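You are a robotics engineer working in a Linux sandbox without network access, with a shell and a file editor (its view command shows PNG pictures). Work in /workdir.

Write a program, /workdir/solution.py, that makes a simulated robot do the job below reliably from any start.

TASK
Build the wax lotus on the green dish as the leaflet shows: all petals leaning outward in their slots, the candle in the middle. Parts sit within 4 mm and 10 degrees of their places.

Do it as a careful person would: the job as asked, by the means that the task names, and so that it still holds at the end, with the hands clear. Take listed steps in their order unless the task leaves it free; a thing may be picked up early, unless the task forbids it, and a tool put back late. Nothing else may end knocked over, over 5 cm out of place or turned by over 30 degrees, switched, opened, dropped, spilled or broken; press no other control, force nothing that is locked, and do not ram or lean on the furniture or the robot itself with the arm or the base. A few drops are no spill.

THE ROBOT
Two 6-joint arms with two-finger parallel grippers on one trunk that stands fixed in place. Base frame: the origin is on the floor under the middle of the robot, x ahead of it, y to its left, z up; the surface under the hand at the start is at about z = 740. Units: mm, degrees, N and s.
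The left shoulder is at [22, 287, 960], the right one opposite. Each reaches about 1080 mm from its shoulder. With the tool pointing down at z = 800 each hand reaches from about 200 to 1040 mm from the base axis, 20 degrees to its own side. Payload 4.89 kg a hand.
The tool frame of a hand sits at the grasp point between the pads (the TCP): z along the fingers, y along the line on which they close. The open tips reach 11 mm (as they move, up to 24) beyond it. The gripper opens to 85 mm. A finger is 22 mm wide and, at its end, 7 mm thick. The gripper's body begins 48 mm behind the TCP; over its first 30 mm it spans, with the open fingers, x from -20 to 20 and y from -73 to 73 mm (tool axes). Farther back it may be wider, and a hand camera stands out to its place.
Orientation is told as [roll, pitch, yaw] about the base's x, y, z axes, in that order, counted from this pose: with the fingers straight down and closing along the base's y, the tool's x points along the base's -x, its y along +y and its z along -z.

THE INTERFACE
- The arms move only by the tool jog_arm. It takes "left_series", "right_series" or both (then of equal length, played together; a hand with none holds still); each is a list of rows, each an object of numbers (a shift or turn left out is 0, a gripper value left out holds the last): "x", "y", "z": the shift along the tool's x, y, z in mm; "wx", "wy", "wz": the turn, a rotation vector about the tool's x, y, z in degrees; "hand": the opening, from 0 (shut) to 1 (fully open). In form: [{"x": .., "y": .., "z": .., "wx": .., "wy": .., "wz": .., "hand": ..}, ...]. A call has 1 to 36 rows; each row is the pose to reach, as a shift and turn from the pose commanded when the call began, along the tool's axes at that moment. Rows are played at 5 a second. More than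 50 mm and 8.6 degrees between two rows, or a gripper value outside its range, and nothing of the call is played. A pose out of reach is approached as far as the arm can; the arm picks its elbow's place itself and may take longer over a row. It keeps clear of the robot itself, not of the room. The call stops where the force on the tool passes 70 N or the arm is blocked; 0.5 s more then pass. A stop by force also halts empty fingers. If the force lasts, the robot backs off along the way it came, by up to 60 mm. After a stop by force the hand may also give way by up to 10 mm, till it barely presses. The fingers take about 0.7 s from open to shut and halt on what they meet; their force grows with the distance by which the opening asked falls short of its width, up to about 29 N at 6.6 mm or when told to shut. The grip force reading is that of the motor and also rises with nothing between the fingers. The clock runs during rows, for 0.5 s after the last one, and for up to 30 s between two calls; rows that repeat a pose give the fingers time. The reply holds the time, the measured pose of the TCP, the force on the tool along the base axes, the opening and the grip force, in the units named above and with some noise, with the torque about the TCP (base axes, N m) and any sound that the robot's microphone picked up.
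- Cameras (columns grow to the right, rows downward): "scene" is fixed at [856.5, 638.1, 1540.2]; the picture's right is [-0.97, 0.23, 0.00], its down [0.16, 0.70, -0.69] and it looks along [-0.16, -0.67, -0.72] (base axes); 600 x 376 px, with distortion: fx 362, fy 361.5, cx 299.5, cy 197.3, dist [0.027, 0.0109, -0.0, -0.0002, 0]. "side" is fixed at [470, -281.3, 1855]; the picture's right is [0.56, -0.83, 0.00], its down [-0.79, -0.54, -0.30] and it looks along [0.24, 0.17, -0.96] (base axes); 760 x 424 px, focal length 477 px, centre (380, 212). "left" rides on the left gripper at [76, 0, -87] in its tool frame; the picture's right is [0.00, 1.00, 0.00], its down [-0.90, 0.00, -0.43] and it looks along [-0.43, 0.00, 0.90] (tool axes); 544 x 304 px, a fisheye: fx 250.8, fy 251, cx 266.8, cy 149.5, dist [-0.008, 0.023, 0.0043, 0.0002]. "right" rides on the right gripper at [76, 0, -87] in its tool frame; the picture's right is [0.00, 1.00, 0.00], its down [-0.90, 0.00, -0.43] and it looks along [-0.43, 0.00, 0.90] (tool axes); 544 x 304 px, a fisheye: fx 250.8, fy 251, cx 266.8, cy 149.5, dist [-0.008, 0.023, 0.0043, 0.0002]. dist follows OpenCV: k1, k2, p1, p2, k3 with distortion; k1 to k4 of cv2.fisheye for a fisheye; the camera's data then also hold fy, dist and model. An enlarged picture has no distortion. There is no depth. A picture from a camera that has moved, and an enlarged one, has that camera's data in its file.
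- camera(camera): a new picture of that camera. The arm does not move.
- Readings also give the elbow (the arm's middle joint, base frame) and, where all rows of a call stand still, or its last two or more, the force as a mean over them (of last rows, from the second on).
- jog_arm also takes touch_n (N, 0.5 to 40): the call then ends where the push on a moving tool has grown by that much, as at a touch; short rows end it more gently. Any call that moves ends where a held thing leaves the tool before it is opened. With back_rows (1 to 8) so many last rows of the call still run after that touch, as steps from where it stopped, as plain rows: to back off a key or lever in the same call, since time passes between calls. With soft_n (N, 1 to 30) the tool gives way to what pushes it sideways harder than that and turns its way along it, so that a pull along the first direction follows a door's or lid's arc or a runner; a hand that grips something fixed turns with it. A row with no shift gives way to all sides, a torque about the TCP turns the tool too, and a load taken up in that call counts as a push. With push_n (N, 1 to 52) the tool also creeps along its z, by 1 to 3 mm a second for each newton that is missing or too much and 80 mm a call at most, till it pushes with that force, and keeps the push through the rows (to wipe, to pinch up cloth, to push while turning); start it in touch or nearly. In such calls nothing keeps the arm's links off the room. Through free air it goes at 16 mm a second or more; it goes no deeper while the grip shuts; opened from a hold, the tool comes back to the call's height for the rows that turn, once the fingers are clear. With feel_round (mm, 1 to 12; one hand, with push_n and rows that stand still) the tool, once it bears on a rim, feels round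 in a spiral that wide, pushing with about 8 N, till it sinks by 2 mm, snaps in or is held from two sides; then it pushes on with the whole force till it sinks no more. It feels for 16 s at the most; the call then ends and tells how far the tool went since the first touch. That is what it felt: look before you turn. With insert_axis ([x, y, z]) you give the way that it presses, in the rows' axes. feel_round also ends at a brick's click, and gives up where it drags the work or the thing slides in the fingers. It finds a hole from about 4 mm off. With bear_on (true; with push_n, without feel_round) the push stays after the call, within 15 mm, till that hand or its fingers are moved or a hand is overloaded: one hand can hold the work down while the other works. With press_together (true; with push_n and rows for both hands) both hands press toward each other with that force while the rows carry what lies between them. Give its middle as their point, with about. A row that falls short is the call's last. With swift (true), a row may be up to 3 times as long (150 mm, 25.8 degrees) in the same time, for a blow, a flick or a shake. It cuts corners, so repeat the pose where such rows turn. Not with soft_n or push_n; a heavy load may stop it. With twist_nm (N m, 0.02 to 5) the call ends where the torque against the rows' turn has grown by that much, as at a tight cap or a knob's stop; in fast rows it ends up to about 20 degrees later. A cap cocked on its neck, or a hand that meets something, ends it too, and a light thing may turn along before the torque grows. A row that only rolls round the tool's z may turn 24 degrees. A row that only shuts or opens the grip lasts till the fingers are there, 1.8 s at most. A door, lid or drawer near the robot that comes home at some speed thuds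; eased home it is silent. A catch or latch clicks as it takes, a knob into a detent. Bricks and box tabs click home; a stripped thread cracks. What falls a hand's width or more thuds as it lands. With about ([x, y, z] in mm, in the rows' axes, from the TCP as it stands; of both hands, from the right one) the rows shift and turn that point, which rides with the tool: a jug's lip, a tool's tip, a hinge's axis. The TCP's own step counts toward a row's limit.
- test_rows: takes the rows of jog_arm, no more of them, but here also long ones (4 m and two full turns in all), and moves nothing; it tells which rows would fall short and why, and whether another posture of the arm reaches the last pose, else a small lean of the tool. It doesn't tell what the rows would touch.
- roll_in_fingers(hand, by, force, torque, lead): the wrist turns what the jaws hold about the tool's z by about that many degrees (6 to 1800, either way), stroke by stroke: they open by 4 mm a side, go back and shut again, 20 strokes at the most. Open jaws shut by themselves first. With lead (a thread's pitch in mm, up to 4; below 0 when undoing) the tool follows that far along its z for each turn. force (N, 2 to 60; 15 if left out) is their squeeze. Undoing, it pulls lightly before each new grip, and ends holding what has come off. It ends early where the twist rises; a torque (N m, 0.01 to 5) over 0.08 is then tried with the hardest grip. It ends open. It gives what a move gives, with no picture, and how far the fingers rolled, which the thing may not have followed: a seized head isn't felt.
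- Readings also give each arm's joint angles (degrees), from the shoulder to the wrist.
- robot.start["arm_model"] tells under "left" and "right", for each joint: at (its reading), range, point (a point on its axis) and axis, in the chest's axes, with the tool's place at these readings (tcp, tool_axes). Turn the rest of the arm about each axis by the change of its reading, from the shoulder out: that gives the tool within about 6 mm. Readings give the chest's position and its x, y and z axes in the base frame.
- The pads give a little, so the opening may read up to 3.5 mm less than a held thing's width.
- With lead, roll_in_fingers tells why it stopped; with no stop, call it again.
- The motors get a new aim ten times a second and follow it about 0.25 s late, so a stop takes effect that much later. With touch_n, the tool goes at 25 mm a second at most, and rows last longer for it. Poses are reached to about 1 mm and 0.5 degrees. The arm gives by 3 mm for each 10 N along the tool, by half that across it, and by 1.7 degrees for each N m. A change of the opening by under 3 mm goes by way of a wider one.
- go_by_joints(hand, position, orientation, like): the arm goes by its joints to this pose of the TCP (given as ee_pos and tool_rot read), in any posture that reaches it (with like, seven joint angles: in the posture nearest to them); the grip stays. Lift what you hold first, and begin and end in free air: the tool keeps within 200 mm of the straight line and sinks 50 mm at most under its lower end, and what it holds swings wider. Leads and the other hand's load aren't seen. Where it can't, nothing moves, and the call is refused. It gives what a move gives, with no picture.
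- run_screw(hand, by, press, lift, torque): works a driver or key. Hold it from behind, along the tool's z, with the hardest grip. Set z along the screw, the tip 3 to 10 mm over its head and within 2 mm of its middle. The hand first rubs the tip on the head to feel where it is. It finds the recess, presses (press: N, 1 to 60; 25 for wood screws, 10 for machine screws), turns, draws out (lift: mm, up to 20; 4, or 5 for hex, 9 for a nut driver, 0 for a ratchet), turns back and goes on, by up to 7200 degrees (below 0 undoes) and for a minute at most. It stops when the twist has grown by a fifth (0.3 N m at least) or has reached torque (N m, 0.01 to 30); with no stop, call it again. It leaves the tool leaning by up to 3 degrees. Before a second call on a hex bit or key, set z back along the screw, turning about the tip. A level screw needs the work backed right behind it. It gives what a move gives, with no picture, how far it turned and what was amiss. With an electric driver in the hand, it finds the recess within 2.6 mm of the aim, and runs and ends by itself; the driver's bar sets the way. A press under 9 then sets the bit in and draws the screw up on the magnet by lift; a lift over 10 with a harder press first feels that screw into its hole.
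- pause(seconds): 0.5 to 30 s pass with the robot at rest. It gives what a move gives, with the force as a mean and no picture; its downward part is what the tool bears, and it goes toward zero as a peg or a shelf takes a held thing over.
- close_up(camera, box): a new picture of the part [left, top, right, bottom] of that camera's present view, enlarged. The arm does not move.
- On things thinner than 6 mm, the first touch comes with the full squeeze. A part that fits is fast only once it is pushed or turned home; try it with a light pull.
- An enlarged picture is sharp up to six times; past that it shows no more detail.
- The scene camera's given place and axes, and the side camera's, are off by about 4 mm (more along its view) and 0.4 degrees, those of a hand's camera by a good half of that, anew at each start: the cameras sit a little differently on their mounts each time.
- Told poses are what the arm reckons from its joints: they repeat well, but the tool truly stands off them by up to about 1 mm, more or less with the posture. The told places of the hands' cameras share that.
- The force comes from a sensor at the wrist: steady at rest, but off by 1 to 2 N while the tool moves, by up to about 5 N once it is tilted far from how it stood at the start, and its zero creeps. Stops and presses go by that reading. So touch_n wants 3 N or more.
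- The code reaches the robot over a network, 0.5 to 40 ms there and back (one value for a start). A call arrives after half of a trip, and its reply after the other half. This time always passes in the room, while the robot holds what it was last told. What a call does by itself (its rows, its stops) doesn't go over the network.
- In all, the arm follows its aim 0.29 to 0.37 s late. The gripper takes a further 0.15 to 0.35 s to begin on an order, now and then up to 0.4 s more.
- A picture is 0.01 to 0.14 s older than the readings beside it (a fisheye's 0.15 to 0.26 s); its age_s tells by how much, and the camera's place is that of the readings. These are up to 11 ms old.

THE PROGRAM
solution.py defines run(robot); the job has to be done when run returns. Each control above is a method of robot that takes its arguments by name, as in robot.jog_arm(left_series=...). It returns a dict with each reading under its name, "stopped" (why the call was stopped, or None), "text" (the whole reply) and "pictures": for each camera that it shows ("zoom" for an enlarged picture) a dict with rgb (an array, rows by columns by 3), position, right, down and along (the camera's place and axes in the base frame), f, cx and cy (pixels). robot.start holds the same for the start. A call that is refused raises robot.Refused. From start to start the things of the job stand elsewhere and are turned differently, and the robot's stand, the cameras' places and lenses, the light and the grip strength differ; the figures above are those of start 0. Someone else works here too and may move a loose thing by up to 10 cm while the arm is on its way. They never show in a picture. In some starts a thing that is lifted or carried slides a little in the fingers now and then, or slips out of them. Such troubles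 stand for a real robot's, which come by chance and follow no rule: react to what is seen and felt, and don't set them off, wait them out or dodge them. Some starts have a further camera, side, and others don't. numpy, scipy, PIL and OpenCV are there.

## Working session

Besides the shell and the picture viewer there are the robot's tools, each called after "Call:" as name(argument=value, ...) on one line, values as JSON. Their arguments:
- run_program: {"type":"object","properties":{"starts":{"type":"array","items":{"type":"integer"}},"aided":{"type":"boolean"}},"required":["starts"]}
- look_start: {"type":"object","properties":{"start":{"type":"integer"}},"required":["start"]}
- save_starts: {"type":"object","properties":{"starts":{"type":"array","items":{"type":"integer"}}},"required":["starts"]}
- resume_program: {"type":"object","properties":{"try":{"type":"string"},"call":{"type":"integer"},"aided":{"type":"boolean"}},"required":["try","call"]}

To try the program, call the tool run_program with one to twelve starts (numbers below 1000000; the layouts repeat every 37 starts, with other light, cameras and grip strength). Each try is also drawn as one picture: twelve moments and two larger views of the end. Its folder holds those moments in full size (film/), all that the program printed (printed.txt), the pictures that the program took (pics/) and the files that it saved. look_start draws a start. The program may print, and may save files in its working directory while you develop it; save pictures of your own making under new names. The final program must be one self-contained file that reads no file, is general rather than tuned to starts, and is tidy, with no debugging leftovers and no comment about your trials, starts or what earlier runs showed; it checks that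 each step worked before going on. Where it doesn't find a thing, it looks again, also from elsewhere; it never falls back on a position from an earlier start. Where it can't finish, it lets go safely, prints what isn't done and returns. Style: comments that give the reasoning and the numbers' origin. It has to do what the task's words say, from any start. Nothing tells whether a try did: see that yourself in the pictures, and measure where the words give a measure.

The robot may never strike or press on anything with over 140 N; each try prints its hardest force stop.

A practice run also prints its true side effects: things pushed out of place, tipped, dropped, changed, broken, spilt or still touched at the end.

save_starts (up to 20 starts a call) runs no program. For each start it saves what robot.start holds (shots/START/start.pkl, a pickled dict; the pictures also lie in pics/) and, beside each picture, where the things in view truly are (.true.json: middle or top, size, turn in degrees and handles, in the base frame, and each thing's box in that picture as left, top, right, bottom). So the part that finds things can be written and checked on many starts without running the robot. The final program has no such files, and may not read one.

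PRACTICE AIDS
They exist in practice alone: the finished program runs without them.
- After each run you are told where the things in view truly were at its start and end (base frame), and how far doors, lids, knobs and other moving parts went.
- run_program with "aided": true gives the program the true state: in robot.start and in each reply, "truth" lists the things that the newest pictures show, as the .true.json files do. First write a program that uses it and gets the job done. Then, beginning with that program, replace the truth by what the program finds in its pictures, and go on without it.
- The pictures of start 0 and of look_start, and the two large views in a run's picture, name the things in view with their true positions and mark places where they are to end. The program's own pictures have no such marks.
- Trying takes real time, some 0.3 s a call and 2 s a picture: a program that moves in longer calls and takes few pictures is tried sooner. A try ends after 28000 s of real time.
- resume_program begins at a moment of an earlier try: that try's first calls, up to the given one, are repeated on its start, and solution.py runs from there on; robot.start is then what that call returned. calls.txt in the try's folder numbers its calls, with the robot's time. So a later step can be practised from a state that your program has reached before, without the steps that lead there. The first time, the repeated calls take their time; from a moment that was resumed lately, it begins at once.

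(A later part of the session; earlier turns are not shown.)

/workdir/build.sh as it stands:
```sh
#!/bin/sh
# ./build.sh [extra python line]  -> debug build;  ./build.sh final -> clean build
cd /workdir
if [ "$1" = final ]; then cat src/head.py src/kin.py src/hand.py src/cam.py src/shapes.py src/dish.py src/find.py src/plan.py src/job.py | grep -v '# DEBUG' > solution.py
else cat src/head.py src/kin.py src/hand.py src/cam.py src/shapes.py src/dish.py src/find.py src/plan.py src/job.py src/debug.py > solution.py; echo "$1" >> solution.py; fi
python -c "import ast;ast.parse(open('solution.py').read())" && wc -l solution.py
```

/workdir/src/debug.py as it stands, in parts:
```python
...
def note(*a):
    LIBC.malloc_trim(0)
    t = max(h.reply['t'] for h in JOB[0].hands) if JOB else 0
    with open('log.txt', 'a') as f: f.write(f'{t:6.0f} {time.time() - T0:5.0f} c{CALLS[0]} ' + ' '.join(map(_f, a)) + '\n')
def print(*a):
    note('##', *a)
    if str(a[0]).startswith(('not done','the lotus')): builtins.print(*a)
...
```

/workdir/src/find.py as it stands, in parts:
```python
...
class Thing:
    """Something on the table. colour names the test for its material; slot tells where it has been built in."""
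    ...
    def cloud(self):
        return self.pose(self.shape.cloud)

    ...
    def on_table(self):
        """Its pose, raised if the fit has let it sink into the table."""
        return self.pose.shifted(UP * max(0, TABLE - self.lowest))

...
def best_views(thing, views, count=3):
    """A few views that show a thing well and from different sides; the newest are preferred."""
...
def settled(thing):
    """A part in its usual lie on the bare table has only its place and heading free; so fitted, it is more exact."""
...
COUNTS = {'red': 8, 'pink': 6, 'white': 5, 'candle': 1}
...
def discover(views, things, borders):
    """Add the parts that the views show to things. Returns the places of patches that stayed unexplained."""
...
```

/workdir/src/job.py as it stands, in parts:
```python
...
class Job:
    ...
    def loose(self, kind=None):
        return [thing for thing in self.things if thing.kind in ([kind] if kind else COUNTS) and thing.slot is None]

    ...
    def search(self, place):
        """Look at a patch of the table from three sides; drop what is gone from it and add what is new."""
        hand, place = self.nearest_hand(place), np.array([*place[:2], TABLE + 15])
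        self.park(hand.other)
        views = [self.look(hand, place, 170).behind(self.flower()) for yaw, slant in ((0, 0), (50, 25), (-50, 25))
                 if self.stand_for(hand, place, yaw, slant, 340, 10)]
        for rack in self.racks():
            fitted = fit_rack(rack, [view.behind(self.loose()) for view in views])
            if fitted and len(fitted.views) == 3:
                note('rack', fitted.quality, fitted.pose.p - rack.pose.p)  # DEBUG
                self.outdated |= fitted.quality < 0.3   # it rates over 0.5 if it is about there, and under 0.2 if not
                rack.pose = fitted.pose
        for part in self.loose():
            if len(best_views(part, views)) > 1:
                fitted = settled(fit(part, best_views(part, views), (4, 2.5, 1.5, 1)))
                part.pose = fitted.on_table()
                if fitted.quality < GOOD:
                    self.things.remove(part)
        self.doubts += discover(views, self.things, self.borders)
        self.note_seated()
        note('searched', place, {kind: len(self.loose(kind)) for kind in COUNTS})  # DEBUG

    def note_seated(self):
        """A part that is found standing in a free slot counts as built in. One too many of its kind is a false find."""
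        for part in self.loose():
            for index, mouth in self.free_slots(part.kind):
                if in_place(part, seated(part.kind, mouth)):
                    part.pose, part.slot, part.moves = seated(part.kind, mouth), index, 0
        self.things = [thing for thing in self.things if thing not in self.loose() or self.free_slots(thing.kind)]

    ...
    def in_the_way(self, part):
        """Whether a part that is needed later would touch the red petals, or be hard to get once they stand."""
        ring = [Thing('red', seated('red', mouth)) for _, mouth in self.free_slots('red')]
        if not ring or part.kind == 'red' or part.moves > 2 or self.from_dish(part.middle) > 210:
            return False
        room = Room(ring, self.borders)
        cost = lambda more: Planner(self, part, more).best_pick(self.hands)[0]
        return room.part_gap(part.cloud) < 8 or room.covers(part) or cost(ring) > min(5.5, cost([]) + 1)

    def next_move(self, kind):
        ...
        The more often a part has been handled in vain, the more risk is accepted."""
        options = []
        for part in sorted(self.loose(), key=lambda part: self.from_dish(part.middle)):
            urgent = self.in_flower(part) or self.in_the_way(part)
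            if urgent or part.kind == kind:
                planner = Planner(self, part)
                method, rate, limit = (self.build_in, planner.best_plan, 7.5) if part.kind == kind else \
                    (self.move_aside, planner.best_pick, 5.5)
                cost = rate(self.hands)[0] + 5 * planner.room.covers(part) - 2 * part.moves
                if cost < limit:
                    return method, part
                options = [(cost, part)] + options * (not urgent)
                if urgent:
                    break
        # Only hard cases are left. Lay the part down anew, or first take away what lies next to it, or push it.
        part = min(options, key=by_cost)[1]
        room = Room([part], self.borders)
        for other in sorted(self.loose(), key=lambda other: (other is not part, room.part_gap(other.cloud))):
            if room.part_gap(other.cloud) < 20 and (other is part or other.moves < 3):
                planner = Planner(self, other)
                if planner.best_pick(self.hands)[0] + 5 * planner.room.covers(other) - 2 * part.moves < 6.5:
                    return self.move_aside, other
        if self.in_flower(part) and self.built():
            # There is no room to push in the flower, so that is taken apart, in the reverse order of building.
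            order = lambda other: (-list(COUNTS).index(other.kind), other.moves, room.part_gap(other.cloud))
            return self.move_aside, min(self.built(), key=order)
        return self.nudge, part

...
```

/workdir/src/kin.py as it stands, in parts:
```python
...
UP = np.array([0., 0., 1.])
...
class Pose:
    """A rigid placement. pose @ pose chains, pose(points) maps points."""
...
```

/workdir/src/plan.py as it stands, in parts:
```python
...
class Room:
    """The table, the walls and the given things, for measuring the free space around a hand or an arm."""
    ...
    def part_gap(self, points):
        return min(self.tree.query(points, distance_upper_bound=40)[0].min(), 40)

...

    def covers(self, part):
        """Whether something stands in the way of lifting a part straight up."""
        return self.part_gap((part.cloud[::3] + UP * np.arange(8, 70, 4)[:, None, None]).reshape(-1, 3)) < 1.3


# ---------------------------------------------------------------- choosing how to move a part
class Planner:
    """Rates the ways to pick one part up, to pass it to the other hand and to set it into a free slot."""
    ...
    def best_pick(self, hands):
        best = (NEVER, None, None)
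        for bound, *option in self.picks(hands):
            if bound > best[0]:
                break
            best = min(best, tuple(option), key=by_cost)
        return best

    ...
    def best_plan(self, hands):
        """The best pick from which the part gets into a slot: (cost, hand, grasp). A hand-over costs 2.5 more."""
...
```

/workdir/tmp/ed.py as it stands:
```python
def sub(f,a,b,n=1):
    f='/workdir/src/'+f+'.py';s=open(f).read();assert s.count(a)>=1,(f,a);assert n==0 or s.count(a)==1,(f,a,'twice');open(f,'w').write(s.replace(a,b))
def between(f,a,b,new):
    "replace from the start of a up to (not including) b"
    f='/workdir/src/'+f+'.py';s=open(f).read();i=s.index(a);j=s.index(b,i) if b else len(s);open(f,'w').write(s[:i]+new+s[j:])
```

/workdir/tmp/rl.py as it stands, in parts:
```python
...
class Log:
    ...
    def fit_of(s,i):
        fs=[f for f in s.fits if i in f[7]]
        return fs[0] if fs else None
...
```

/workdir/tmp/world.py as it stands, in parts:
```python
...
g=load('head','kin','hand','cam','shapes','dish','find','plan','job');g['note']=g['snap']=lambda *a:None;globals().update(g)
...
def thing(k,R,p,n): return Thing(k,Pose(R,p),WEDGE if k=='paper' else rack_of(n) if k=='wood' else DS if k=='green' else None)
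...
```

```bash
cd /workdir; cat > tmp/t1.py <<'EOF'
from rl import *
L=Log('019_start11')
for i in (223,228,233,238,243,248,253):
    job=L.job(i);f=L.fit_of(i)
    part=min(job.loose(f[2]),key=lambda p:np.linalg.norm(p.middle-Thing(f[2],Pose(*f[5])).middle))
    for k in (0,1):
        P=Planner(job,part);c,h,g=P.best_plan(job.hands);c2,h2,g2=P.best_pick(job.hands)
        print(i,k,part.middle,part.pose.R[2],round(part.lowest,1),c,g and g.name,c2,g2 and g2.name,P.room.covers(part))
        part.pose=settled(Thing(f[2],Pose(*f[4]))).on_table() if 0 else Thing(f[2],Pose(*f[4])).on_table()
EOF
timeout 400 python tmp/t1.py 2>&1 | tail -14 | cut -c1-200; S=300 R=70 python tmp/rl.py 019_start11 223 224 228 233 238 243 248 253
```

```text
223 0 [ 905.5 -124.8  744.3] [-0.  -1.   0.2] 740.0 4.854393222292496 collar 1.6880748557188638 collar True
223 1 [ 905.3 -124.3  744.9] [-0.  -1.   0.2] 740.0 5.316807720944805 collar 2.151195660548603 collar False
228 0 [ 908.3 -156.9  744.3] [-0.  -1.   0.2] 740.0 5.75284983639057 collar 2.318626724279142 collar True
228 1 [ 908.6 -156.8  744.5] [-0.  -1.   0.2] 740.0 5.793633355171591 collar 2.392756140268935 collar True
233 0 [ 905.  -195.1  744.3] [-0.  -1.   0.2] 740.0 4.835098396106279 collar 1.6714752080628754 collar True
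233 1 [ 906.  -194.7  746.5] [-0.  -1.   0.2] 740.0 5.100073319009539 collar 1.699196104106883 collar False
238 0 [ 903.6 -222.5  744.4] [-0.  -1.   0.2] 740.1 4.832528891915724 collar 1.6689057038723212 collar True
238 1 [ 904.4 -222.7  747.6] [-0.1 -1.   0.3] 740.0 5.093116122863211 collar 1.692238907960555 collar False
243 0 [ 906.8 -256.3  744.3] [-0.  -1.   0.2] 740.0 4.803950661679342 collar 1.6403274736359386 collar True
243 1 [ 907.2 -256.2  745.7] [ 0.  -1.   0.2] 740.0 5.084078810615918 collar 1.6832015957132618 collar True
248 0 [ 907.3 -288.6  744.3] [-0.  -1.   0.2] 740.0 4.800300436238248 collar 1.6366772481948446 collar True
248 1 [ 907.1 -288.2  746.7] [-0.  -1.   0.2] 740.0 5.067595019756886 collar 1.6667178048542297 collar False
253 0 [ 912.3 -274.6  744.3] [-0.  -1.   0.2] 740.0 4.785359180063698 collar 1.6217359920202947 collar True
253 1 [ 912.7 -274.2  745.8] [ 0.  -1.   0.2] 740.0 5.061564347004817 collar 1.6606871321021606 collar False
```

View /workdir/tmp/o.png

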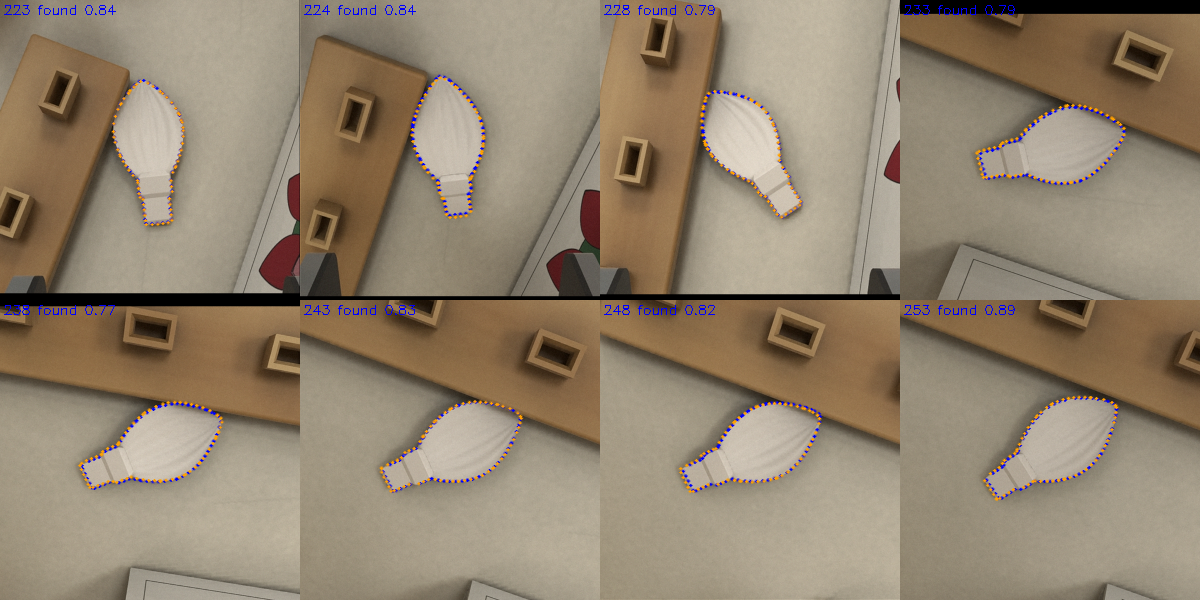

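```bash
cd /workdir; cat > tmp/e16.py <<'EOF'
from ed import *
sub('plan','''
    def covers(self, part):
        """Whether something stands in the way of lifting a part straight up."""
        return self.part_gap((part.cloud[::3] + UP * np.arange(8, 70, 4)[:, None, None]).reshape(-1, 3)) < 1.3
''','''

def covered(part, things):
    """Whether another part is in the way of lifting this one straight up. Racks, dish and leaflet overhang nothing."""
    others = Room([thing for thing in things if thing.kind in COUNTS and thing is not part], None)
    return others.part_gap((part.cloud[::3] + UP * np.arange(8, 70, 4)[:, None, None]).reshape(-1, 3)) < 1.3
''')
sub('job','''        room = Room(ring, self.borders)
        cost = lambda more: Planner(self, part, more).best_pick(self.hands)[0]
        return room.part_gap(part.cloud) < 8 or room.covers(part) or cost(ring) > min(5.5, cost([]) + 1)''',
'''        gap = Room(ring, self.borders).part_gap(part.cloud)
        cost = lambda more: Planner(self, part, more).best_pick(self.hands)[0]
        return gap < 8 or covered(part, ring) or cost(ring) > min(5.5, cost([]) + 1)''')
sub('job','5 * planner.room.covers(part)','5 * covered(part, self.things)')
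sub('job','''                planner = Planner(self, other)
                if planner.best_pick(self.hands)[0] + 5 * planner.room.covers(other) - 2 * part.moves < 6.5:
''','''                cost = Planner(self, other).best_pick(self.hands)[0] + 5 * covered(other, self.things)
                if cost - 2 * part.moves < 6.5:
''')
sub('job','''        for part in self.loose():
            if len(best_views(part, views)) > 1:
                fitted''','''        before = self.loose()
        for part in before:
            if len(best_views(part, views)) > 1:
                fitted''')
sub('job','''        self.doubts += discover(views, self.things, self.borders)
        self.note_seated()
        note('searched\'''','''        self.doubts += discover(views, self.things, self.borders)
        # A part that turns up as another of its kind goes is the same one, and keeps its count of attempts.
        for new, gone in itertools.product(set(self.loose()) - set(before), set(before) - set(self.things)):
            if new.kind == gone.kind:
                new.moves = max(new.moves, gone.moves)
        self.note_seated()
        note('searched\'''')
EOF
cd tmp && python e16.py; cd ..; ./build.sh final; python tmp/lint.py; ./build.sh; sed -i 's/P.room.covers(part)/covered(part,job.things)/; s/for i in (223,.*/for i in (223,228):/' tmp/t1.py; python tmp/t1.py; grep -n "covers" tmp/*.py | cut -c1-80
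```

```text
2262 solution.py
once: ['__matmul__', '__call__', 'run']
rim_score {'inside'}
long []
2360 solution.py
223 0 [ 905.5 -124.8  744.3] [-0.  -1.   0.2] 740.0 4.854393222292496 collar 1.6880748557188638 collar False
223 1 [ 905.3 -124.3  744.9] [-0.  -1.   0.2] 740.0 5.316807720944805 collar 2.151195660548603 collar False
228 0 [ 908.3 -156.9  744.3] [-0.  -1.   0.2] 740.0 5.75284983639057 collar 2.318626724279142 collar False
228 1 [ 908.6 -156.8  744.5] [-0.  -1.   0.2] 740.0 5.793633355171591 collar 2.392756140268935 collar False
tmp/e13.py:186:sub('job','''        return room.part_gap(part.cloud) < 8 or room
tmp/e13.py:189:        return room.part_gap(part.cloud) < 8 or room.covers(part)
tmp/e16.py:3:    def covers(self, part):
tmp/e16.py:15:        return room.part_gap(part.cloud) < 8 or room.covers(part) 
tmp/e16.py:19:sub('job','5 * planner.room.covers(part)','5 * covered(part, self.
tmp/e16.py:21:                if planner.best_pick(self.hands)[0] + 5 * planner.
tmp/e2.py:305:        return room.part_gap(part.cloud) < 8 or room.covers(part) 
tmp/e2.py:319:                cost = rate(self.hands)[0] + 5 * planner.room.cove
tmp/e2.py:331:                if planner.best_pick(self.hands)[0] + 5 * planner.
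tmp/e8.py:6:sub('plan','''    def covers(self, part):''','''    def nearness(sel
tmp/e8.py:10:    def covers(self, part):''')
tmp/t_r.py:5:    print(run,part.middle-job.dish.pose.p,part.pose.R[2],'covers',P
tmp/t_r2.py:8:        P=Planner(job,t);c,h,gr=P.best_pick(job.hands);print('   '
```

Call:
run_program(starts=[20,21,22,23,24,25,26,27])

```text
start 20: the program ran to its end; ended at 1766 s after 809 calls; force stops 0; side effects: none; picture: runs/020_start20/film.png
truly, at the start (base frame, mm): large red petal middle [893.0, 166.0, 743.0], turned -27.0 degrees; large red petal middle [869.0, 363.0, 754.0], turned 160.0 degrees; large red petal middle [930.0, 290.0, 742.0], turned 31.0 degrees; large red petal middle [746.0, 148.0, 743.0], turned -64.0 degrees; large red petal middle [649.0, 192.0, 754.0], turned -69.0 degrees; large red petal middle [973.0, 394.0, 742.0], turned -11.0 degrees; large red petal middle [496.0, 235.0, 742.0], turned 110.0 degrees; large red petal middle [706.0, 470.0, 742.0], turned -12.0 degrees; medium pink petal middle [646.0, -284.0, 748.0], turned -94.0 degrees; medium pink petal middle [498.0, -44.0, 742.0], turned 91.0 degrees; medium pink petal middle [593.0, -139.0, 742.0], turned -2.0 degrees; medium pink petal middle [870.0, 44.0, 742.0], turned 139.0 degrees; medium pink petal middle [704.0, -411.0, 742.0], turned -77.0 degrees; medium pink petal middle [690.0, -313.0, 759.0], turned 87.0 degrees; small white petal middle [796.0, -420.0, 743.0], turned -147.0 degrees; small white petal middle [650.0, -7.0, 750.0], turned -110.0 degrees
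truly, at the end (base frame, mm): large red petal middle [783.0, -73.0, 779.0], turned -157.0 degrees; large red petal middle [718.0, 83.0, 779.0], turned 23.0 degrees; large red petal middle [672.0, 37.0, 779.0], turned 68.0 degrees; large red petal middle [783.0, 83.0, 779.0], turned -22.0 degrees; large red petal middle [672.0, -28.0, 779.0], turned 113.0 degrees; large red petal middle [718.0, -74.0, 779.0], turned 158.0 degrees; large red petal middle [829.0, 37.0, 779.0], turned -67.0 degrees; large red petal middle [829.0, -28.0, 779.0], turned -112.0 degrees; medium pink petal middle [751.0, 63.0, 795.0], turned 0.0 degrees; medium pink petal middle [801.0, 34.0, 795.0], turned -60.0 degrees; medium pink petal middle [750.0, -54.0, 795.0], turned -180.0 degrees; medium pink petal middle [700.0, -24.0, 795.0], turned 120.0 degrees; medium pink petal middle [801.0, -25.0, 795.0], turned -120.0 degrees; medium pink petal middle [700.0, 34.0, 795.0], turned 60.0 degrees; small white petal middle [760.0, 35.0, 803.0], turned -18.0 degrees; small white petal middle [783.0, 5.0, 803.0], turned -90.0 degrees
the lotus is built
built 20 real 2635 cpu 326 MB 381

start 21: the program ran to its end; ended at 1549 s after 698 calls; force stops 0; side effects: none; picture: runs/020_start21/film.png
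truly, at the start (base frame, mm): large red petal middle [692.0, 295.0, 742.0], turned 82.0 degrees; large red petal middle [462.0, 121.0, 742.0], turned -17.0 degrees; large red petal middle [813.0, 332.0, 742.0], turned 110.0 degrees; large red petal middle [399.0, -110.0, 742.0], turned 155.0 degrees; large red petal middle [671.0, 62.0, 750.0], turned 62.0 degrees; large red petal middle [873.0, 220.0, 742.0], turned -59.0 degrees; large red petal middle [794.0, -12.0, 742.0], turned -96.0 degrees; large red petal middle [537.0, 195.0, 748.0], turned -154.0 degrees; medium pink petal middle [585.0, -356.0, 760.0], turned 97.0 degrees; medium pink petal middle [898.0, -395.0, 742.0], turned 165.0 degrees; medium pink petal middle [447.0, -343.0, 742.0], turned -28.0 degrees; medium pink petal middle [524.0, 20.0, 742.0], turned -70.0 degrees; medium pink petal middle [498.0, -151.0, 742.0], turned 159.0 degrees; medium pink petal middle [425.0, -453.0, 742.0], turned -173.0 degrees; small white petal middle [800.0, -251.0, 743.0], turned -131.0 degrees; small white petal middle [625.0, -502.0, 743.0], turned 169.0 degrees
truly, at the end (base frame, mm): large red petal middle [729.0, -62.0, 779.0], turned -67.0 degrees; large red petal middle [683.0, -173.0, 779.0], turned -157.0 degrees; large red petal middle [618.0, -174.0, 779.0], turned 158.0 degrees; large red petal middle [572.0, -128.0, 779.0], turned 113.0 degrees; large red petal middle [572.0, -63.0, 779.0], turned 68.0 degrees; large red petal middle [618.0, -16.0, 779.0], turned 23.0 degrees; large red petal middle [683.0, -17.0, 779.0], turned -22.0 degrees; large red petal middle [729.0, -128.0, 779.0], turned -112.0 degrees; medium pink petal middle [701.0, -65.0, 795.0], turned -60.0 degrees;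 medium pink petal middle [651.0, -36.0, 795.0], turned 0.0 degrees; medium pink petal middle [600.0, -124.0, 795.0], turned 120.0 degrees; medium pink petal middle [600.0, -66.0, 795.0], turned 60.0 degrees; medium pink petal middle [651.0, -154.0, 795.0], turned -180.0 degrees; medium pink petal middle [701.0, -124.0, 795.0], turned -120.0 degrees; small white petal middle [625.0, -76.0, 803.0], turned 54.0 degrees; small white petal middle [660.0, -126.0, 803.0], turned -162.0 degrees
the lotus is built
built 20 real 2322 cpu 310 MB 382

start 22: the program ran to its end; ended at 1881 s after 818 calls; force stops 0; side effects: none; picture: runs/020_start22/film.png
truly, at the start (base frame, mm): large red petal middle [723.0, 432.0, 742.0], turned 138.0 degrees; large red petal middle [830.0, 27.0, 742.0], turned 110.0 degrees; large red petal middle [522.0, 139.0, 742.0], turned 48.0 degrees; large red petal middle [745.0, 225.0, 777.0], turned -90.0 degrees; large red petal middle [748.0, 310.0, 749.0], turned 143.0 degrees; large red petal middle [640.0, 306.0, 748.0], turned 144.0 degrees; large red petal middle [484.0, -14.0, 742.0], turned 124.0 degrees; large red petal middle [921.0, 248.0, 742.0], turned -122.0 degrees; medium pink petal middle [639.0, -188.0, 748.0], turned -178.0 degrees; medium pink petal middle [420.0, -327.0, 742.0], turned 128.0 degrees; medium pink petal middle [921.0, -320.0, 742.0], turned -176.0 degrees; medium pink petal middle [635.0, 82.0, 742.0], turned 90.0 degrees; medium pink petal middle [476.0, -105.0, 742.0], turned 96.0 degrees; medium pink petal middle [742.0, -353.0, 743.0], turned 161.0 degrees; small white petal middle [709.0, 68.0, 743.0], turned 94.0 degrees; small white petal middle [803.0, -462.0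, 743.0], turned 67.0 degrees
truly, at the end (base frame, mm): large red petal middle [668.0, -124.0, 779.0], turned 157.0 degrees; large red petal middle [779.0, -13.0, 779.0], turned -68.0 degrees; large red petal middle [622.0, -77.0, 779.0], turned 112.0 degrees; large red petal middle [733.0, -123.0, 779.0], turned -158.0 degrees; large red petal middle [622.0, -12.0, 779.0], turned 67.0 degrees; large red petal middle [733.0, 33.0, 779.0], turned -23.0 degrees; large red petal middle [668.0, 33.0, 779.0], turned 22.0 degrees; large red petal middle [779.0, -77.0, 779.0], turned -113.0 degrees; medium pink petal middle [675.0, -145.0, 744.0], turned 86.0 degrees; medium pink petal middle [650.0, -16.0, 795.0], turned 60.0 degrees; medium pink petal middle [751.0, -74.0, 795.0], turned -120.0 degrees; medium pink petal middle [701.0, 13.0, 795.0], turned 0.0 degrees; medium pink petal middle [650.0, -74.0, 795.0], turned 120.0 degrees; medium pink petal middle [751.0, -16.0, 795.0], turned -60.0 degrees; small white petal middle [471.0, 284.0, 743.0], turned 134.0 degrees; small white petal middle [803.0, -462.0, 743.0], turned 67.0 degrees
not done (a pink part is nowhere to be found); parts missing from the dish: {'red': 0, 'pink': 1, 'white': 5, 'candle': 1}
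built 13 real 3011 cpu 774 MB 391

start 23: the program ran to its end; ended at 1589 s after 718 calls; force stops 0; side effects: none; picture: runs/020_start23/film.png
truly, at the start (base frame, mm): large red petal middle [440.0, 209.0, 742.0], turned 124.0 degrees; large red petal middle [657.0, 172.0, 748.0], turned -5.0 degrees; large red petal middle [769.0, 417.0, 742.0], turned -162.0 degrees; large red petal middle [858.0, 128.0, 742.0], turned -82.0 degrees; large red petal middle [851.0, 470.0, 742.0], turned 99.0 degrees; large red petal middle [751.0, 189.0, 749.0], turned 37.0 degrees; large red petal middle [565.0, 202.0, 742.0], turned -176.0 degrees; large red petal middle [541.0, -8.0, 742.0], turned 170.0 degrees; medium pink petal middle [538.0, -187.0, 742.0], turned -43.0 degrees; medium pink petal middle [633.0, -415.0, 742.0], turned 10.0 degrees; medium pink petal middle [694.0, -316.0, 759.0], turned -131.0 degrees; medium pink petal middle [438.0, -38.0, 742.0], turned 150.0 degrees; medium pink petal middle [745.0, -408.0, 742.0], turned -67.0 degrees; medium pink petal middle [517.0, -389.0, 742.0], turned 56.0 degrees; small white petal middle [897.0, -376.0, 743.0], turned -23.0 degrees; small white petal middle [763.0, -202.0, 743.0], turned -33.0 degrees
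truly, at the end (base frame, mm): large red petal middle [779.0, -28.0, 779.0], turned -113.0 degrees; large red petal middle [668.0, 83.0, 779.0], turned 22.0 degrees; large red petal middle [733.0, -74.0, 779.0], turned -158.0 degrees; large red petal middle [668.0, -74.0, 779.0], turned 157.0 degrees; large red petal middle [733.0, 83.0, 779.0], turned -23.0 degrees; large red petal middle [622.0, 37.0, 779.0], turned 67.0 degrees; large red petal middle [622.0, -27.0, 779.0], turned 112.0 degrees; large red petal middle [779.0, 37.0, 779.0], turned -68.0 degrees; medium pink petal middle [751.0, 34.0, 795.0], turned -60.0 degrees; medium pink petal middle [701.0, 63.0, 795.0], turned 0.0 degrees; medium pink petal middle [650.0, 34.0, 795.0], turned 60.0 degrees; medium pink petal middle [701.0, -54.0, 795.0], turned 180.0 degrees; medium pink petal middle [751.0, -25.0, 795.0], turned -120.0 degrees; medium pink petal middle [650.0, -25.0, 795.0], turned 120.0 degrees; small white petal middle [675.0, -14.0, 803.0], turned 126.0 degrees; small white petal middle [733.0, 5.0, 803.0], turned -90.0 degrees
the lotus is built
built 20 real 2351 cpu 320 MB 383

start 24: the program ran to its end; ended at 1947 s after 832 calls; force stops 0; side effects: none; picture: runs/020_start24/film.png
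truly, at the start (base frame, mm): large red petal middle [1080.0, 302.0, 742.0], turned -51.0 degrees; large red petal middle [554.0, -17.0, 742.0], turned -16.0 degrees; large red petal middle [775.0, 198.0, 754.0], turned -30.0 degrees; large red petal middle [503.0, 151.0, 742.0], turned 34.0 degrees; large red petal middle [634.0, 364.0, 742.0], turned 27.0 degrees; large red petal middle [969.0, 272.0, 742.0], turned 79.0 degrees; large red petal middle [841.0, 497.0, 742.0], turned 39.0 degrees; large red petal middle [875.0, 67.0, 742.0], turned 77.0 degrees; medium pink petal middle [645.0, -389.0, 742.0], turned -4.0 degrees; medium pink petal middle [784.0, -480.0, 742.0], turned -177.0 degrees; medium pink petal middle [573.0, -134.0, 742.0], turned 147.0 degrees; medium pink petal middle [847.0, -432.0, 742.0], turned 178.0 degrees; medium pink petal middle [487.0, -165.0, 742.0], turned 48.0 degrees; medium pink petal middle [950.0, -300.0, 742.0], turned 161.0 degrees; small white petal middle [634.0, -57.0, 743.0], turned -155.0 degrees; small white petal middle [844.0, -309.0, 753.0], turned -103.0 degrees
truly, at the end (base frame, mm): large red petal middle [783.0, 83.0, 779.0], turned -23.0 degrees; large red petal middle [719.0, 84.0, 780.0], turned 22.0 degrees; large red petal middle [672.0, 37.0, 779.0], turned 67.0 degrees; large red petal middle [718.0, -73.0, 779.0], turned 157.0 degrees; large red petal middle [672.0, -28.0, 779.0], turned 112.0 degrees; large red petal middle [829.0, -28.0, 779.0], turned -113.0 degrees; large red petal middle [783.0, -73.0, 779.0], turned -158.0 degrees; large red petal middle [829.0, 38.0, 779.0], turned -68.0 degrees; medium pink petal middle [801.0, -25.0, 795.0], turned -120.0 degrees; medium pink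 petal middle [700.0, -24.0, 795.0], turned 120.0 degrees; medium pink petal middle [801.0, 34.0, 795.0], turned -60.0 degrees; medium pink petal middle [750.0, 63.0, 795.0], turned 0.0 degrees; medium pink petal middle [751.0, -54.0, 795.0], turned 180.0 degrees; medium pink petal middle [700.0, 34.0, 795.0], turned 60.0 degrees; small white petal middle [725.0, -14.0, 803.0], turned 126.0 degrees; small white petal middle [725.0, 24.0, 803.0], turned 54.0 degrees
the lotus is built
built 20 real 2850 cpu 420 MB 371

start 25: the program ran to its end; ended at 1688 s after 860 calls; force stops 0; side effects: none; picture: runs/020_start25/film.png
truly, at the start (base frame, mm): large red petal middle [493.0, 87.0, 742.0], turned -9.0 degrees; large red petal middle [684.0, 171.0, 748.0], turned -47.0 degrees; large red petal middle [751.0, 407.0, 742.0], turned -22.0 degrees; large red petal middle [761.0, 265.0, 777.0], turned -93.0 degrees; large red petal middle [845.0, 311.0, 749.0], turned 68.0 degrees; large red petal middle [945.0, 397.0, 742.0], turned 33.0 degrees; large red petal middle [469.0, 187.0, 742.0], turned -38.0 degrees; large red petal middle [607.0, 335.0, 748.0], turned -25.0 degrees; medium pink petal middle [635.0, -98.0, 742.0], turned -6.0 degrees; medium pink petal middle [600.0, -230.0, 749.0], turned 113.0 degrees; medium pink petal middle [504.0, -258.0, 742.0], turned -73.0 degrees; medium pink petal middle [503.0, -61.0, 742.0], turned 87.0 degrees; medium pink petal middle [436.0, -86.0, 742.0], turned -31.0 degrees; medium pink petal middle [757.0, -440.0, 742.0], turned -47.0 degrees; small white petal middle [780.0, -334.0, 752.0], turned -37.0 degrees; small white petal middle [791.0, -299.0, 756.0], turned -135.0 degrees
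truly, at the end (base frame, mm): large red petal middle [668.0, 83.0, 779.0], turned 22.0 degrees; large red petal middle [779.0, 37.0, 779.0], turned -68.0 degrees; large red petal middle [668.0, -74.0, 779.0], turned 157.0 degrees; large red petal middle [622.0, -28.0, 779.0], turned 112.0 degrees; large red petal middle [622.0, 37.0, 779.0], turned 67.0 degrees; large red petal middle [733.0, 83.0, 779.0], turned -23.0 degrees; large red petal middle [733.0, -74.0, 779.0], turned -158.0 degrees; large red petal middle [779.0, -28.0, 779.0], turned -113.0 degrees; medium pink petal middle [650.0, -25.0, 795.0], turned 120.0 degrees; medium pink petal middle [650.0, 34.0, 795.0], turned 60.0 degrees; medium pink petal middle [751.0, -25.0, 795.0], turned -120.0 degrees; medium pink petal middle [751.0, 34.0, 795.0], turned -60.0 degrees; medium pink petal middle [700.0, -54.0, 795.0], turned 180.0 degrees; medium pink petal middle [701.0, 63.0, 795.0], turned 0.0 degrees; small white petal middle [674.0, 23.0, 803.0], turned 54.0 degrees; small white petal middle [675.0, -14.0, 803.0], turned 126.0 degrees
not done (a white part is nowhere to be found); parts missing from the dish: {'red': 0, 'pink': 0, 'white': 1, 'candle': 1}
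built 18 real 2426 cpu 251 MB 381

start 26: the program ran to its end; ended at 1433 s after 669 calls; force stops 0; side effects: none; picture: runs/020_start26/film.png
truly, at the start (base frame, mm): large red petal middle [518.0, 127.0, 742.0], turned -174.0 degrees; large red petal middle [634.0, 197.0, 749.0], turned -21.0 degrees; large red petal middle [745.0, 350.0, 777.0], turned -90.0 degrees; large red petal middle [657.0, 508.0, 742.0], turned -14.0 degrees; large red petal middle [760.0, 130.0, 742.0], turned -160.0 degrees; large red petal middle [643.0, 392.0, 743.0], turned 94.0 degrees; large red petal middle [837.0, 88.0, 742.0], turned -174.0 degrees; large red petal middle [450.0, 278.0, 742.0], turned 17.0 degrees; medium pink petal middle [525.0, -439.0, 742.0], turned 128.0 degrees; medium pink petal middle [747.0, -327.0, 749.0], turned -99.0 degrees; medium pink petal middle [621.0, -303.0, 755.0], turned 44.0 degrees; medium pink petal middle [543.0, -34.0, 742.0], turned 93.0 degrees; medium pink petal middle [528.0, -144.0, 742.0], turned 153.0 degrees; medium pink petal middle [559.0, -274.0, 742.0], turned -170.0 degrees; small white petal middle [563.0, 80.0, 743.0], turned 70.0 degrees; small white petal middle [788.0, -404.0, 743.0], turned -135.0 degrees
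truly, at the end (base frame, mm): large red petal middle [622.0, -28.0, 779.0], turned 112.0 degrees; large red petal middle [622.0, 37.0, 779.0], turned 67.0 degrees; large red petal middle [733.0, -74.0, 779.0], turned -158.0 degrees; large red petal middle [733.0, 83.0, 779.0], turned -23.0 degrees; large red petal middle [779.0, 38.0, 779.0], turned -68.0 degrees; large red petal middle [668.0, -73.0, 779.0], turned 157.0 degrees; large red petal middle [668.0, 83.0, 779.0], turned 22.0 degrees; large red petal middle [779.0, -28.0, 779.0], turned -113.0 degrees; medium pink petal middle [650.0, -24.0, 795.0], turned 120.0 degrees; medium pink petal middle [751.0, -25.0, 795.0], turned -120.0 degrees; medium pink petal middle [701.0, 63.0, 795.0], turned 0.0 degrees; medium pink petal middle [751.0, 34.0, 795.0], turned -60.0 degrees; medium pink petal middle [701.0, -54.0, 795.0], turned 180.0 degrees; medium pink petal middle [650.0, 34.0, 795.0], turned 60.0 degrees; small white petal middle [733.0, 5.0, 803.0], turned -90.0 degrees; small white petal middle [711.0, -26.0, 803.0], turned -162.0 degrees
the lotus is built
built 20 real 2184 cpu 243 MB 375

start 27: the program ran to its end; ended at 1677 s after 779 calls; force stops 0; side effects: none; picture: runs/020_start27/film.png
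truly, at the start (base frame, mm): large red petal middle [619.0, 258.0, 748.0], turned -72.0 degrees; large red petal middle [627.0, 135.0, 754.0], turned 38.0 degrees; large red petal middle [971.0, 313.0, 742.0], turned 2.0 degrees; large red petal middle [494.0, 11.0, 743.0], turned -173.0 degrees; large red petal middle [848.0, -35.0, 742.0], turned -60.0 degrees; large red petal middle [899.0, 232.0, 742.0], turned -153.0 degrees; large red petal middle [672.0, 403.0, 742.0], turned -58.0 degrees; large red petal middle [854.0, 90.0, 742.0], turned -18.0 degrees; medium pink petal middle [544.0, -157.0, 742.0], turned -133.0 degrees; medium pink petal middle [513.0, -43.0, 742.0], turned -26.0 degrees; medium pink petal middle [757.0, -393.0, 749.0], turned -90.0 degrees; medium pink petal middle [958.0, -347.0, 742.0], turned -7.0 degrees; medium pink petal middle [659.0, -183.0, 742.0], turned -124.0 degrees; medium pink petal middle [467.0, -302.0, 742.0], turned 108.0 degrees; small white petal middle [748.0, 103.0, 749.0], turned -32.0 degrees; small white petal middle [693.0, -491.0, 743.0], turned 162.0 degrees
truly, at the end (base frame, mm): large red petal middle [733.0, -124.0, 779.0], turned -158.0 degrees; large red petal middle [668.0, 33.0, 779.0], turned 22.0 degrees; large red petal middle [779.0, -78.0, 779.0], turned -113.0 degrees; large red petal middle [622.0, -13.0, 779.0], turned 67.0 degrees; large red petal middle [779.0, -12.0, 779.0], turned -68.0 degrees; large red petal middle [733.0, 33.0, 779.0], turned -23.0 degrees; large red petal middle [668.0, -124.0, 779.0], turned 157.0 degrees; large red petal middle [622.0, -78.0, 779.0], turned 112.0 degrees; medium pink petal middle [650.0, -74.0, 795.0], turned 120.0 degrees; medium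 pink petal middle [751.0, -75.0, 795.0], turned -120.0 degrees; medium pink petal middle [751.0, -16.0, 795.0], turned -60.0 degrees; medium pink petal middle [700.0, -104.0, 795.0], turned 180.0 degrees; medium pink petal middle [700.0, 13.0, 795.0], turned 0.0 degrees; medium pink petal middle [650.0, -16.0, 795.0], turned 60.0 degrees; small white petal middle [733.0, -45.0, 803.0], turned -90.0 degrees; small white petal middle [675.0, -26.0, 803.0], turned 54.0 degrees
the lotus is built
built 20 real 2437 cpu 258 MB 369
```

```bash
cd /workdir; python tmp/ep.py 020_start22 | cut -c1-330; echo; python tmp/ep.py 020_start25 | cut -c1-330; grep -n "found {" runs/020_start2[25]/log.txt
```

```text
c47 layi Fw.81v22 (748,-130,753) R edges 0.45 t12/70 [edges 0 w32] H.66v24 put4 rack 0.75 [-0. -2.8 -0. ] srch8651
c67 layi Fw.93v28 (709,68,744) R collar 1.51 t0/80 T0.4 [collar 1 w15] H.84v30 put4 rack 0.82 [-0. 0. -0.] srch8651
c89 layi Fp.96v34 (633,82,748) R edges 0.26 t2/60 [edges 1 w44] H.82v36 put3 srch8651 Fr.93v40 (829,27,752) L edges 0.74 t22/20 [edges 1 w50] H.95v42 S0:0.31 fl249/285 H.93v44 d12.2 H.93v45 in(0.0,0.5,-12.1) seat.95v46 OK1
c139 Fr.92v47 (483,-14,752) L edges 0.75 t22/20 [edges 1 w50] H.92v49 S2:0.31 fl241/294 H.93v51 d4.9 d12.6 H.85v52 in(-0.2,1.5,-12.3) seat.94v53 OK2
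c272 layi Fr.91v89 (750,307,758) L collar 6.18 t14/52 [collar 1 w16] H.88v91 put4 rack 0.76 [ 0.3 -1.1 -0. ] srch1651 Fr.98v95 (498,170,752) R edges 2.86 t7/50 [edges 1 w50] H.93v97 S3:2.50 fl0/0 H.95v99 d11.6 H.94v100 in(0.4,-0.8,-10.5) seat.94v101 OK8
c320 Fp.00v102 !the pink part is not where it was
c511 push !the pink part is out of reach
c561 push !the pink part is out of reach
c611 push !the pink part is out of reach
c661 push !the pink part is out of reach
c711 push !the pink part is out of reach
c761 push !the pink part is out of reach
c811 push !the pink part is out of reach

c47 layi Fp.97v22 (635,-97,748) R edges 0.00 t2/60 [edges 1 w44] H.83v24 put4 rack 0.72 [ 0.3 -2.1 -0. ] srch8641 Fr.98v28 (684,171,759) L edges 0.62 t12/20 [edges 0 w50] H.90v30 S0:0.33 fl222/267 H.93v32 d12.5 H.91v33 in(0.3,0.5,-11.9) seat.94v34 OK1
c208 Fr.93v70 (945,398,752) L edges 1.48 t22/20 [edges 0 w50] H.95v72 S1:0.70 fl190/233 H.93v74 d4.6 d12.9 H.90v75 in(0.5,0.5,-12.0) seat.95v76 OK7
c228 layi Fr.92v77 (844,307,758) L collar 7.15 t16/52 [collar 1 w16] H.90v79(4mm 12deg) put3 rack 0.79 [ 0.2 -0.4 -0. ] srch1641 Fr.93v83 (502,156,752) R edges 1.62 t12/30 [edges 1 w50] H.93v85 S3:0.96 fl78/101 H.92v87 d12.2 H.88v88 in(0.2,0.5,-11.7) seat.94v89 OK8
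c472 layi Fw.81v151 (779,-335,754) R collar 4.32 t22/61 T-1.3 [collar 2 w18] H.37v153 put5 rack 0.71 [-0.6 1.9 -0. ] srch0021 Fw.90v157 (468,-114,744) R edges 3.97 t0/80 T-0.2 [edges 0 w32] H.77v159 SNone:inf M1.60 H.71v160 [tip 1 w6] H.60v163 S2:0.09 fl123/195 H.51v166 d11.8 H.45v167 in(-0.5,-0.1,-11.8) seat.70v168 OK17
runs/020_start22/log.txt:3:    81   193 c47 ## found {'red': 8, 'pink': 6, 'white': 5, 'candle': 1}
runs/020_start22/log.txt:281:  1115  1618 c511 ## found {'red': 0, 'pink': 1, 'white': 5, 'candle': 1}
runs/020_start22/log.txt:305:  1235  1831 c561 ## found {'red': 0, 'pink': 1, 'white': 5, 'candle': 1}
runs/020_start22/log.txt:329:  1356  2063 c611 ## found {'red': 0, 'pink': 1, 'white': 5, 'candle': 1}
runs/020_start22/log.txt:353:  1475  2277 c661 ## found {'red': 0, 'pink': 1, 'white': 5, 'candle': 1}
runs/020_start22/log.txt:377:  1594  2484 c711 ## found {'red': 0, 'pink': 1, 'white': 5, 'candle': 1}
runs/020_start22/log.txt:401:  1715  2679 c761 ## found {'red': 0, 'pink': 1, 'white': 5, 'candle': 1}
runs/020_start22/log.txt:425:  1835  2901 c811 ## found {'red': 0, 'pink': 1, 'white': 5, 'candle': 1}
runs/020_start25/log.txt:3:    81   194 c47 ## found {'red': 8, 'pink': 6, 'white': 4, 'candle': 1}
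runs/020_start25/log.txt:370:  1261  1870 c620 ## found {'red': 0, 'pink': 0, 'white': 0, 'candle': 1}
runs/020_start25/log.txt:391:  1328  1951 c658 ## found {'red': 0, 'pink': 0, 'white': 0, 'candle': 1}
runs/020_start25/log.txt:414:  1407  2055 c702 ## found {'red': 0, 'pink': 0, 'white': 0, 'candle': 1}
runs/020_start25/log.txt:435:  1475  2145 c740 ## found {'red': 0, 'pink': 0, 'white': 0, 'candle': 1}
runs/020_start25/log.txt:456:  1543  2232 c778 ## found {'red': 0, 'pink': 0, 'white': 0, 'candle': 1}
runs/020_start25/log.txt:477:  1610  2322 c816 ## found {'red': 0, 'pink': 0, 'white': 0, 'candle': 1}
runs/020_start25/log.txt:500:  1688  2426 c860 ## found {'red': 0, 'pink': 0, 'white': 0, 'candle': 1}
```

View /workdir/runs/020_start25/film.png

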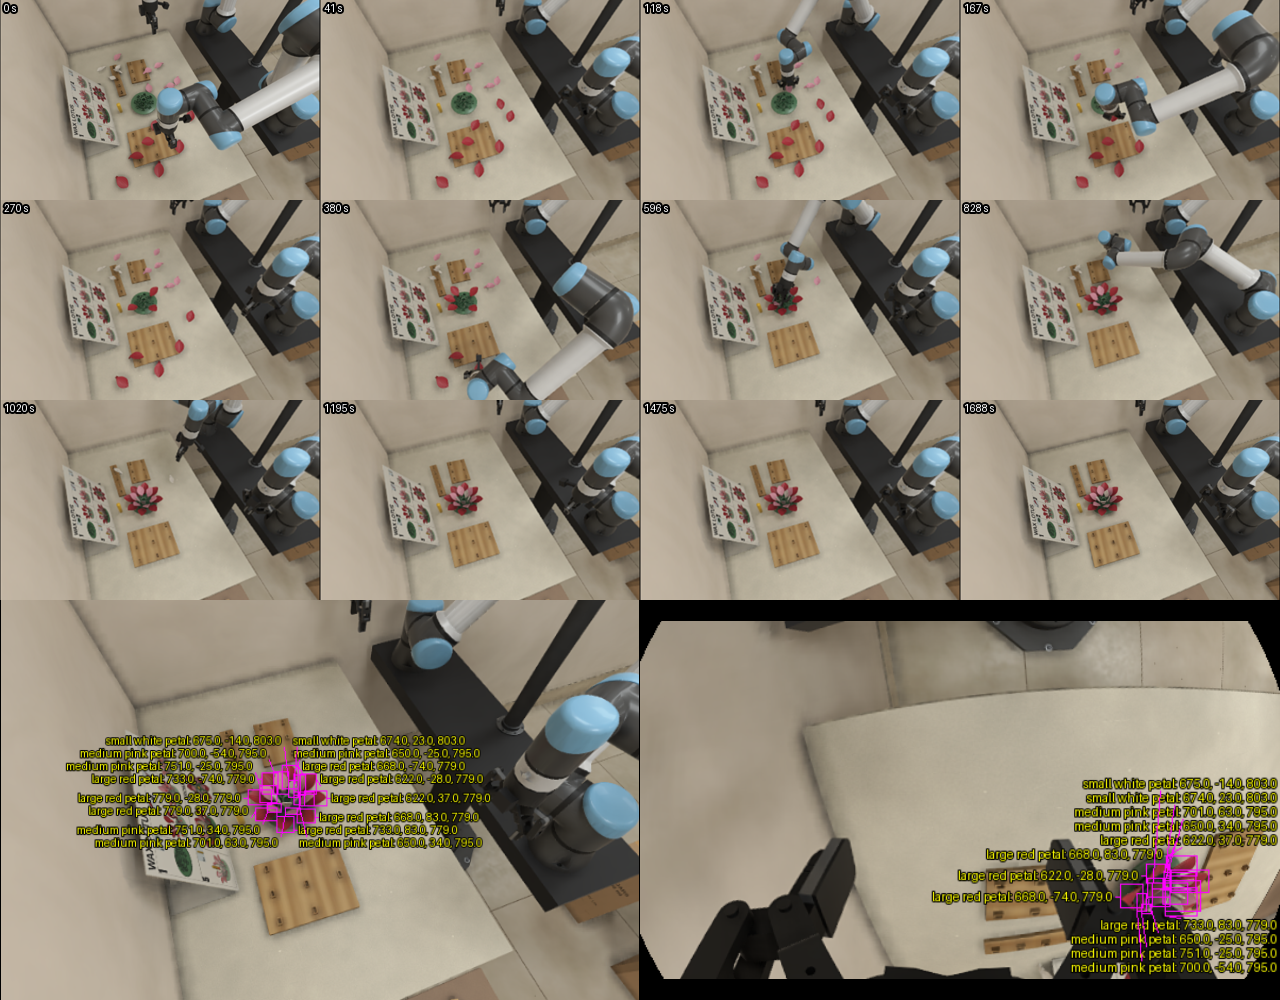

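```bash
cd /workdir; RAW=1 S=420 C=4 python tmp/rl.py 020_start25 0 5 6 7 8 9 10 16 17 18 19 20; sed -n 355,395p runs/020_start25/log.txt | cut -c1-150 | grep -v seated
```

```text
  1261  1870 c620 ## found {'red': 0, 'pink': 0, 'white': 0, 'candle': 1}
  1277  1886 c626 searched [700.6   4.1 755. ] {'red': 0, 'pink': 0, 'white': 0, 'candle': 1}
  1290  1900 c632 flower 211 455 0.81 [-0.1  0.1 -0.1]
  1328  1951 c658 ## found {'red': 0, 'pink': 0, 'white': 0, 'candle': 1}
  1345  1971 c664 searched [700.6   4.1 755. ] {'red': 0, 'pink': 0, 'white': 0, 'candle': 1}
  1356  1983 c670 rack 0.58 [-0.2  0.4 -0. ]
  1356  1984 c670 searched [ 945.9 -225.8  755. ] {'red': 0, 'pink': 0, 'white': 0, 'candle': 1}
  1369  1999 c676 flower 192 455 0.79 [-0.2  0.1 -0.1]
```

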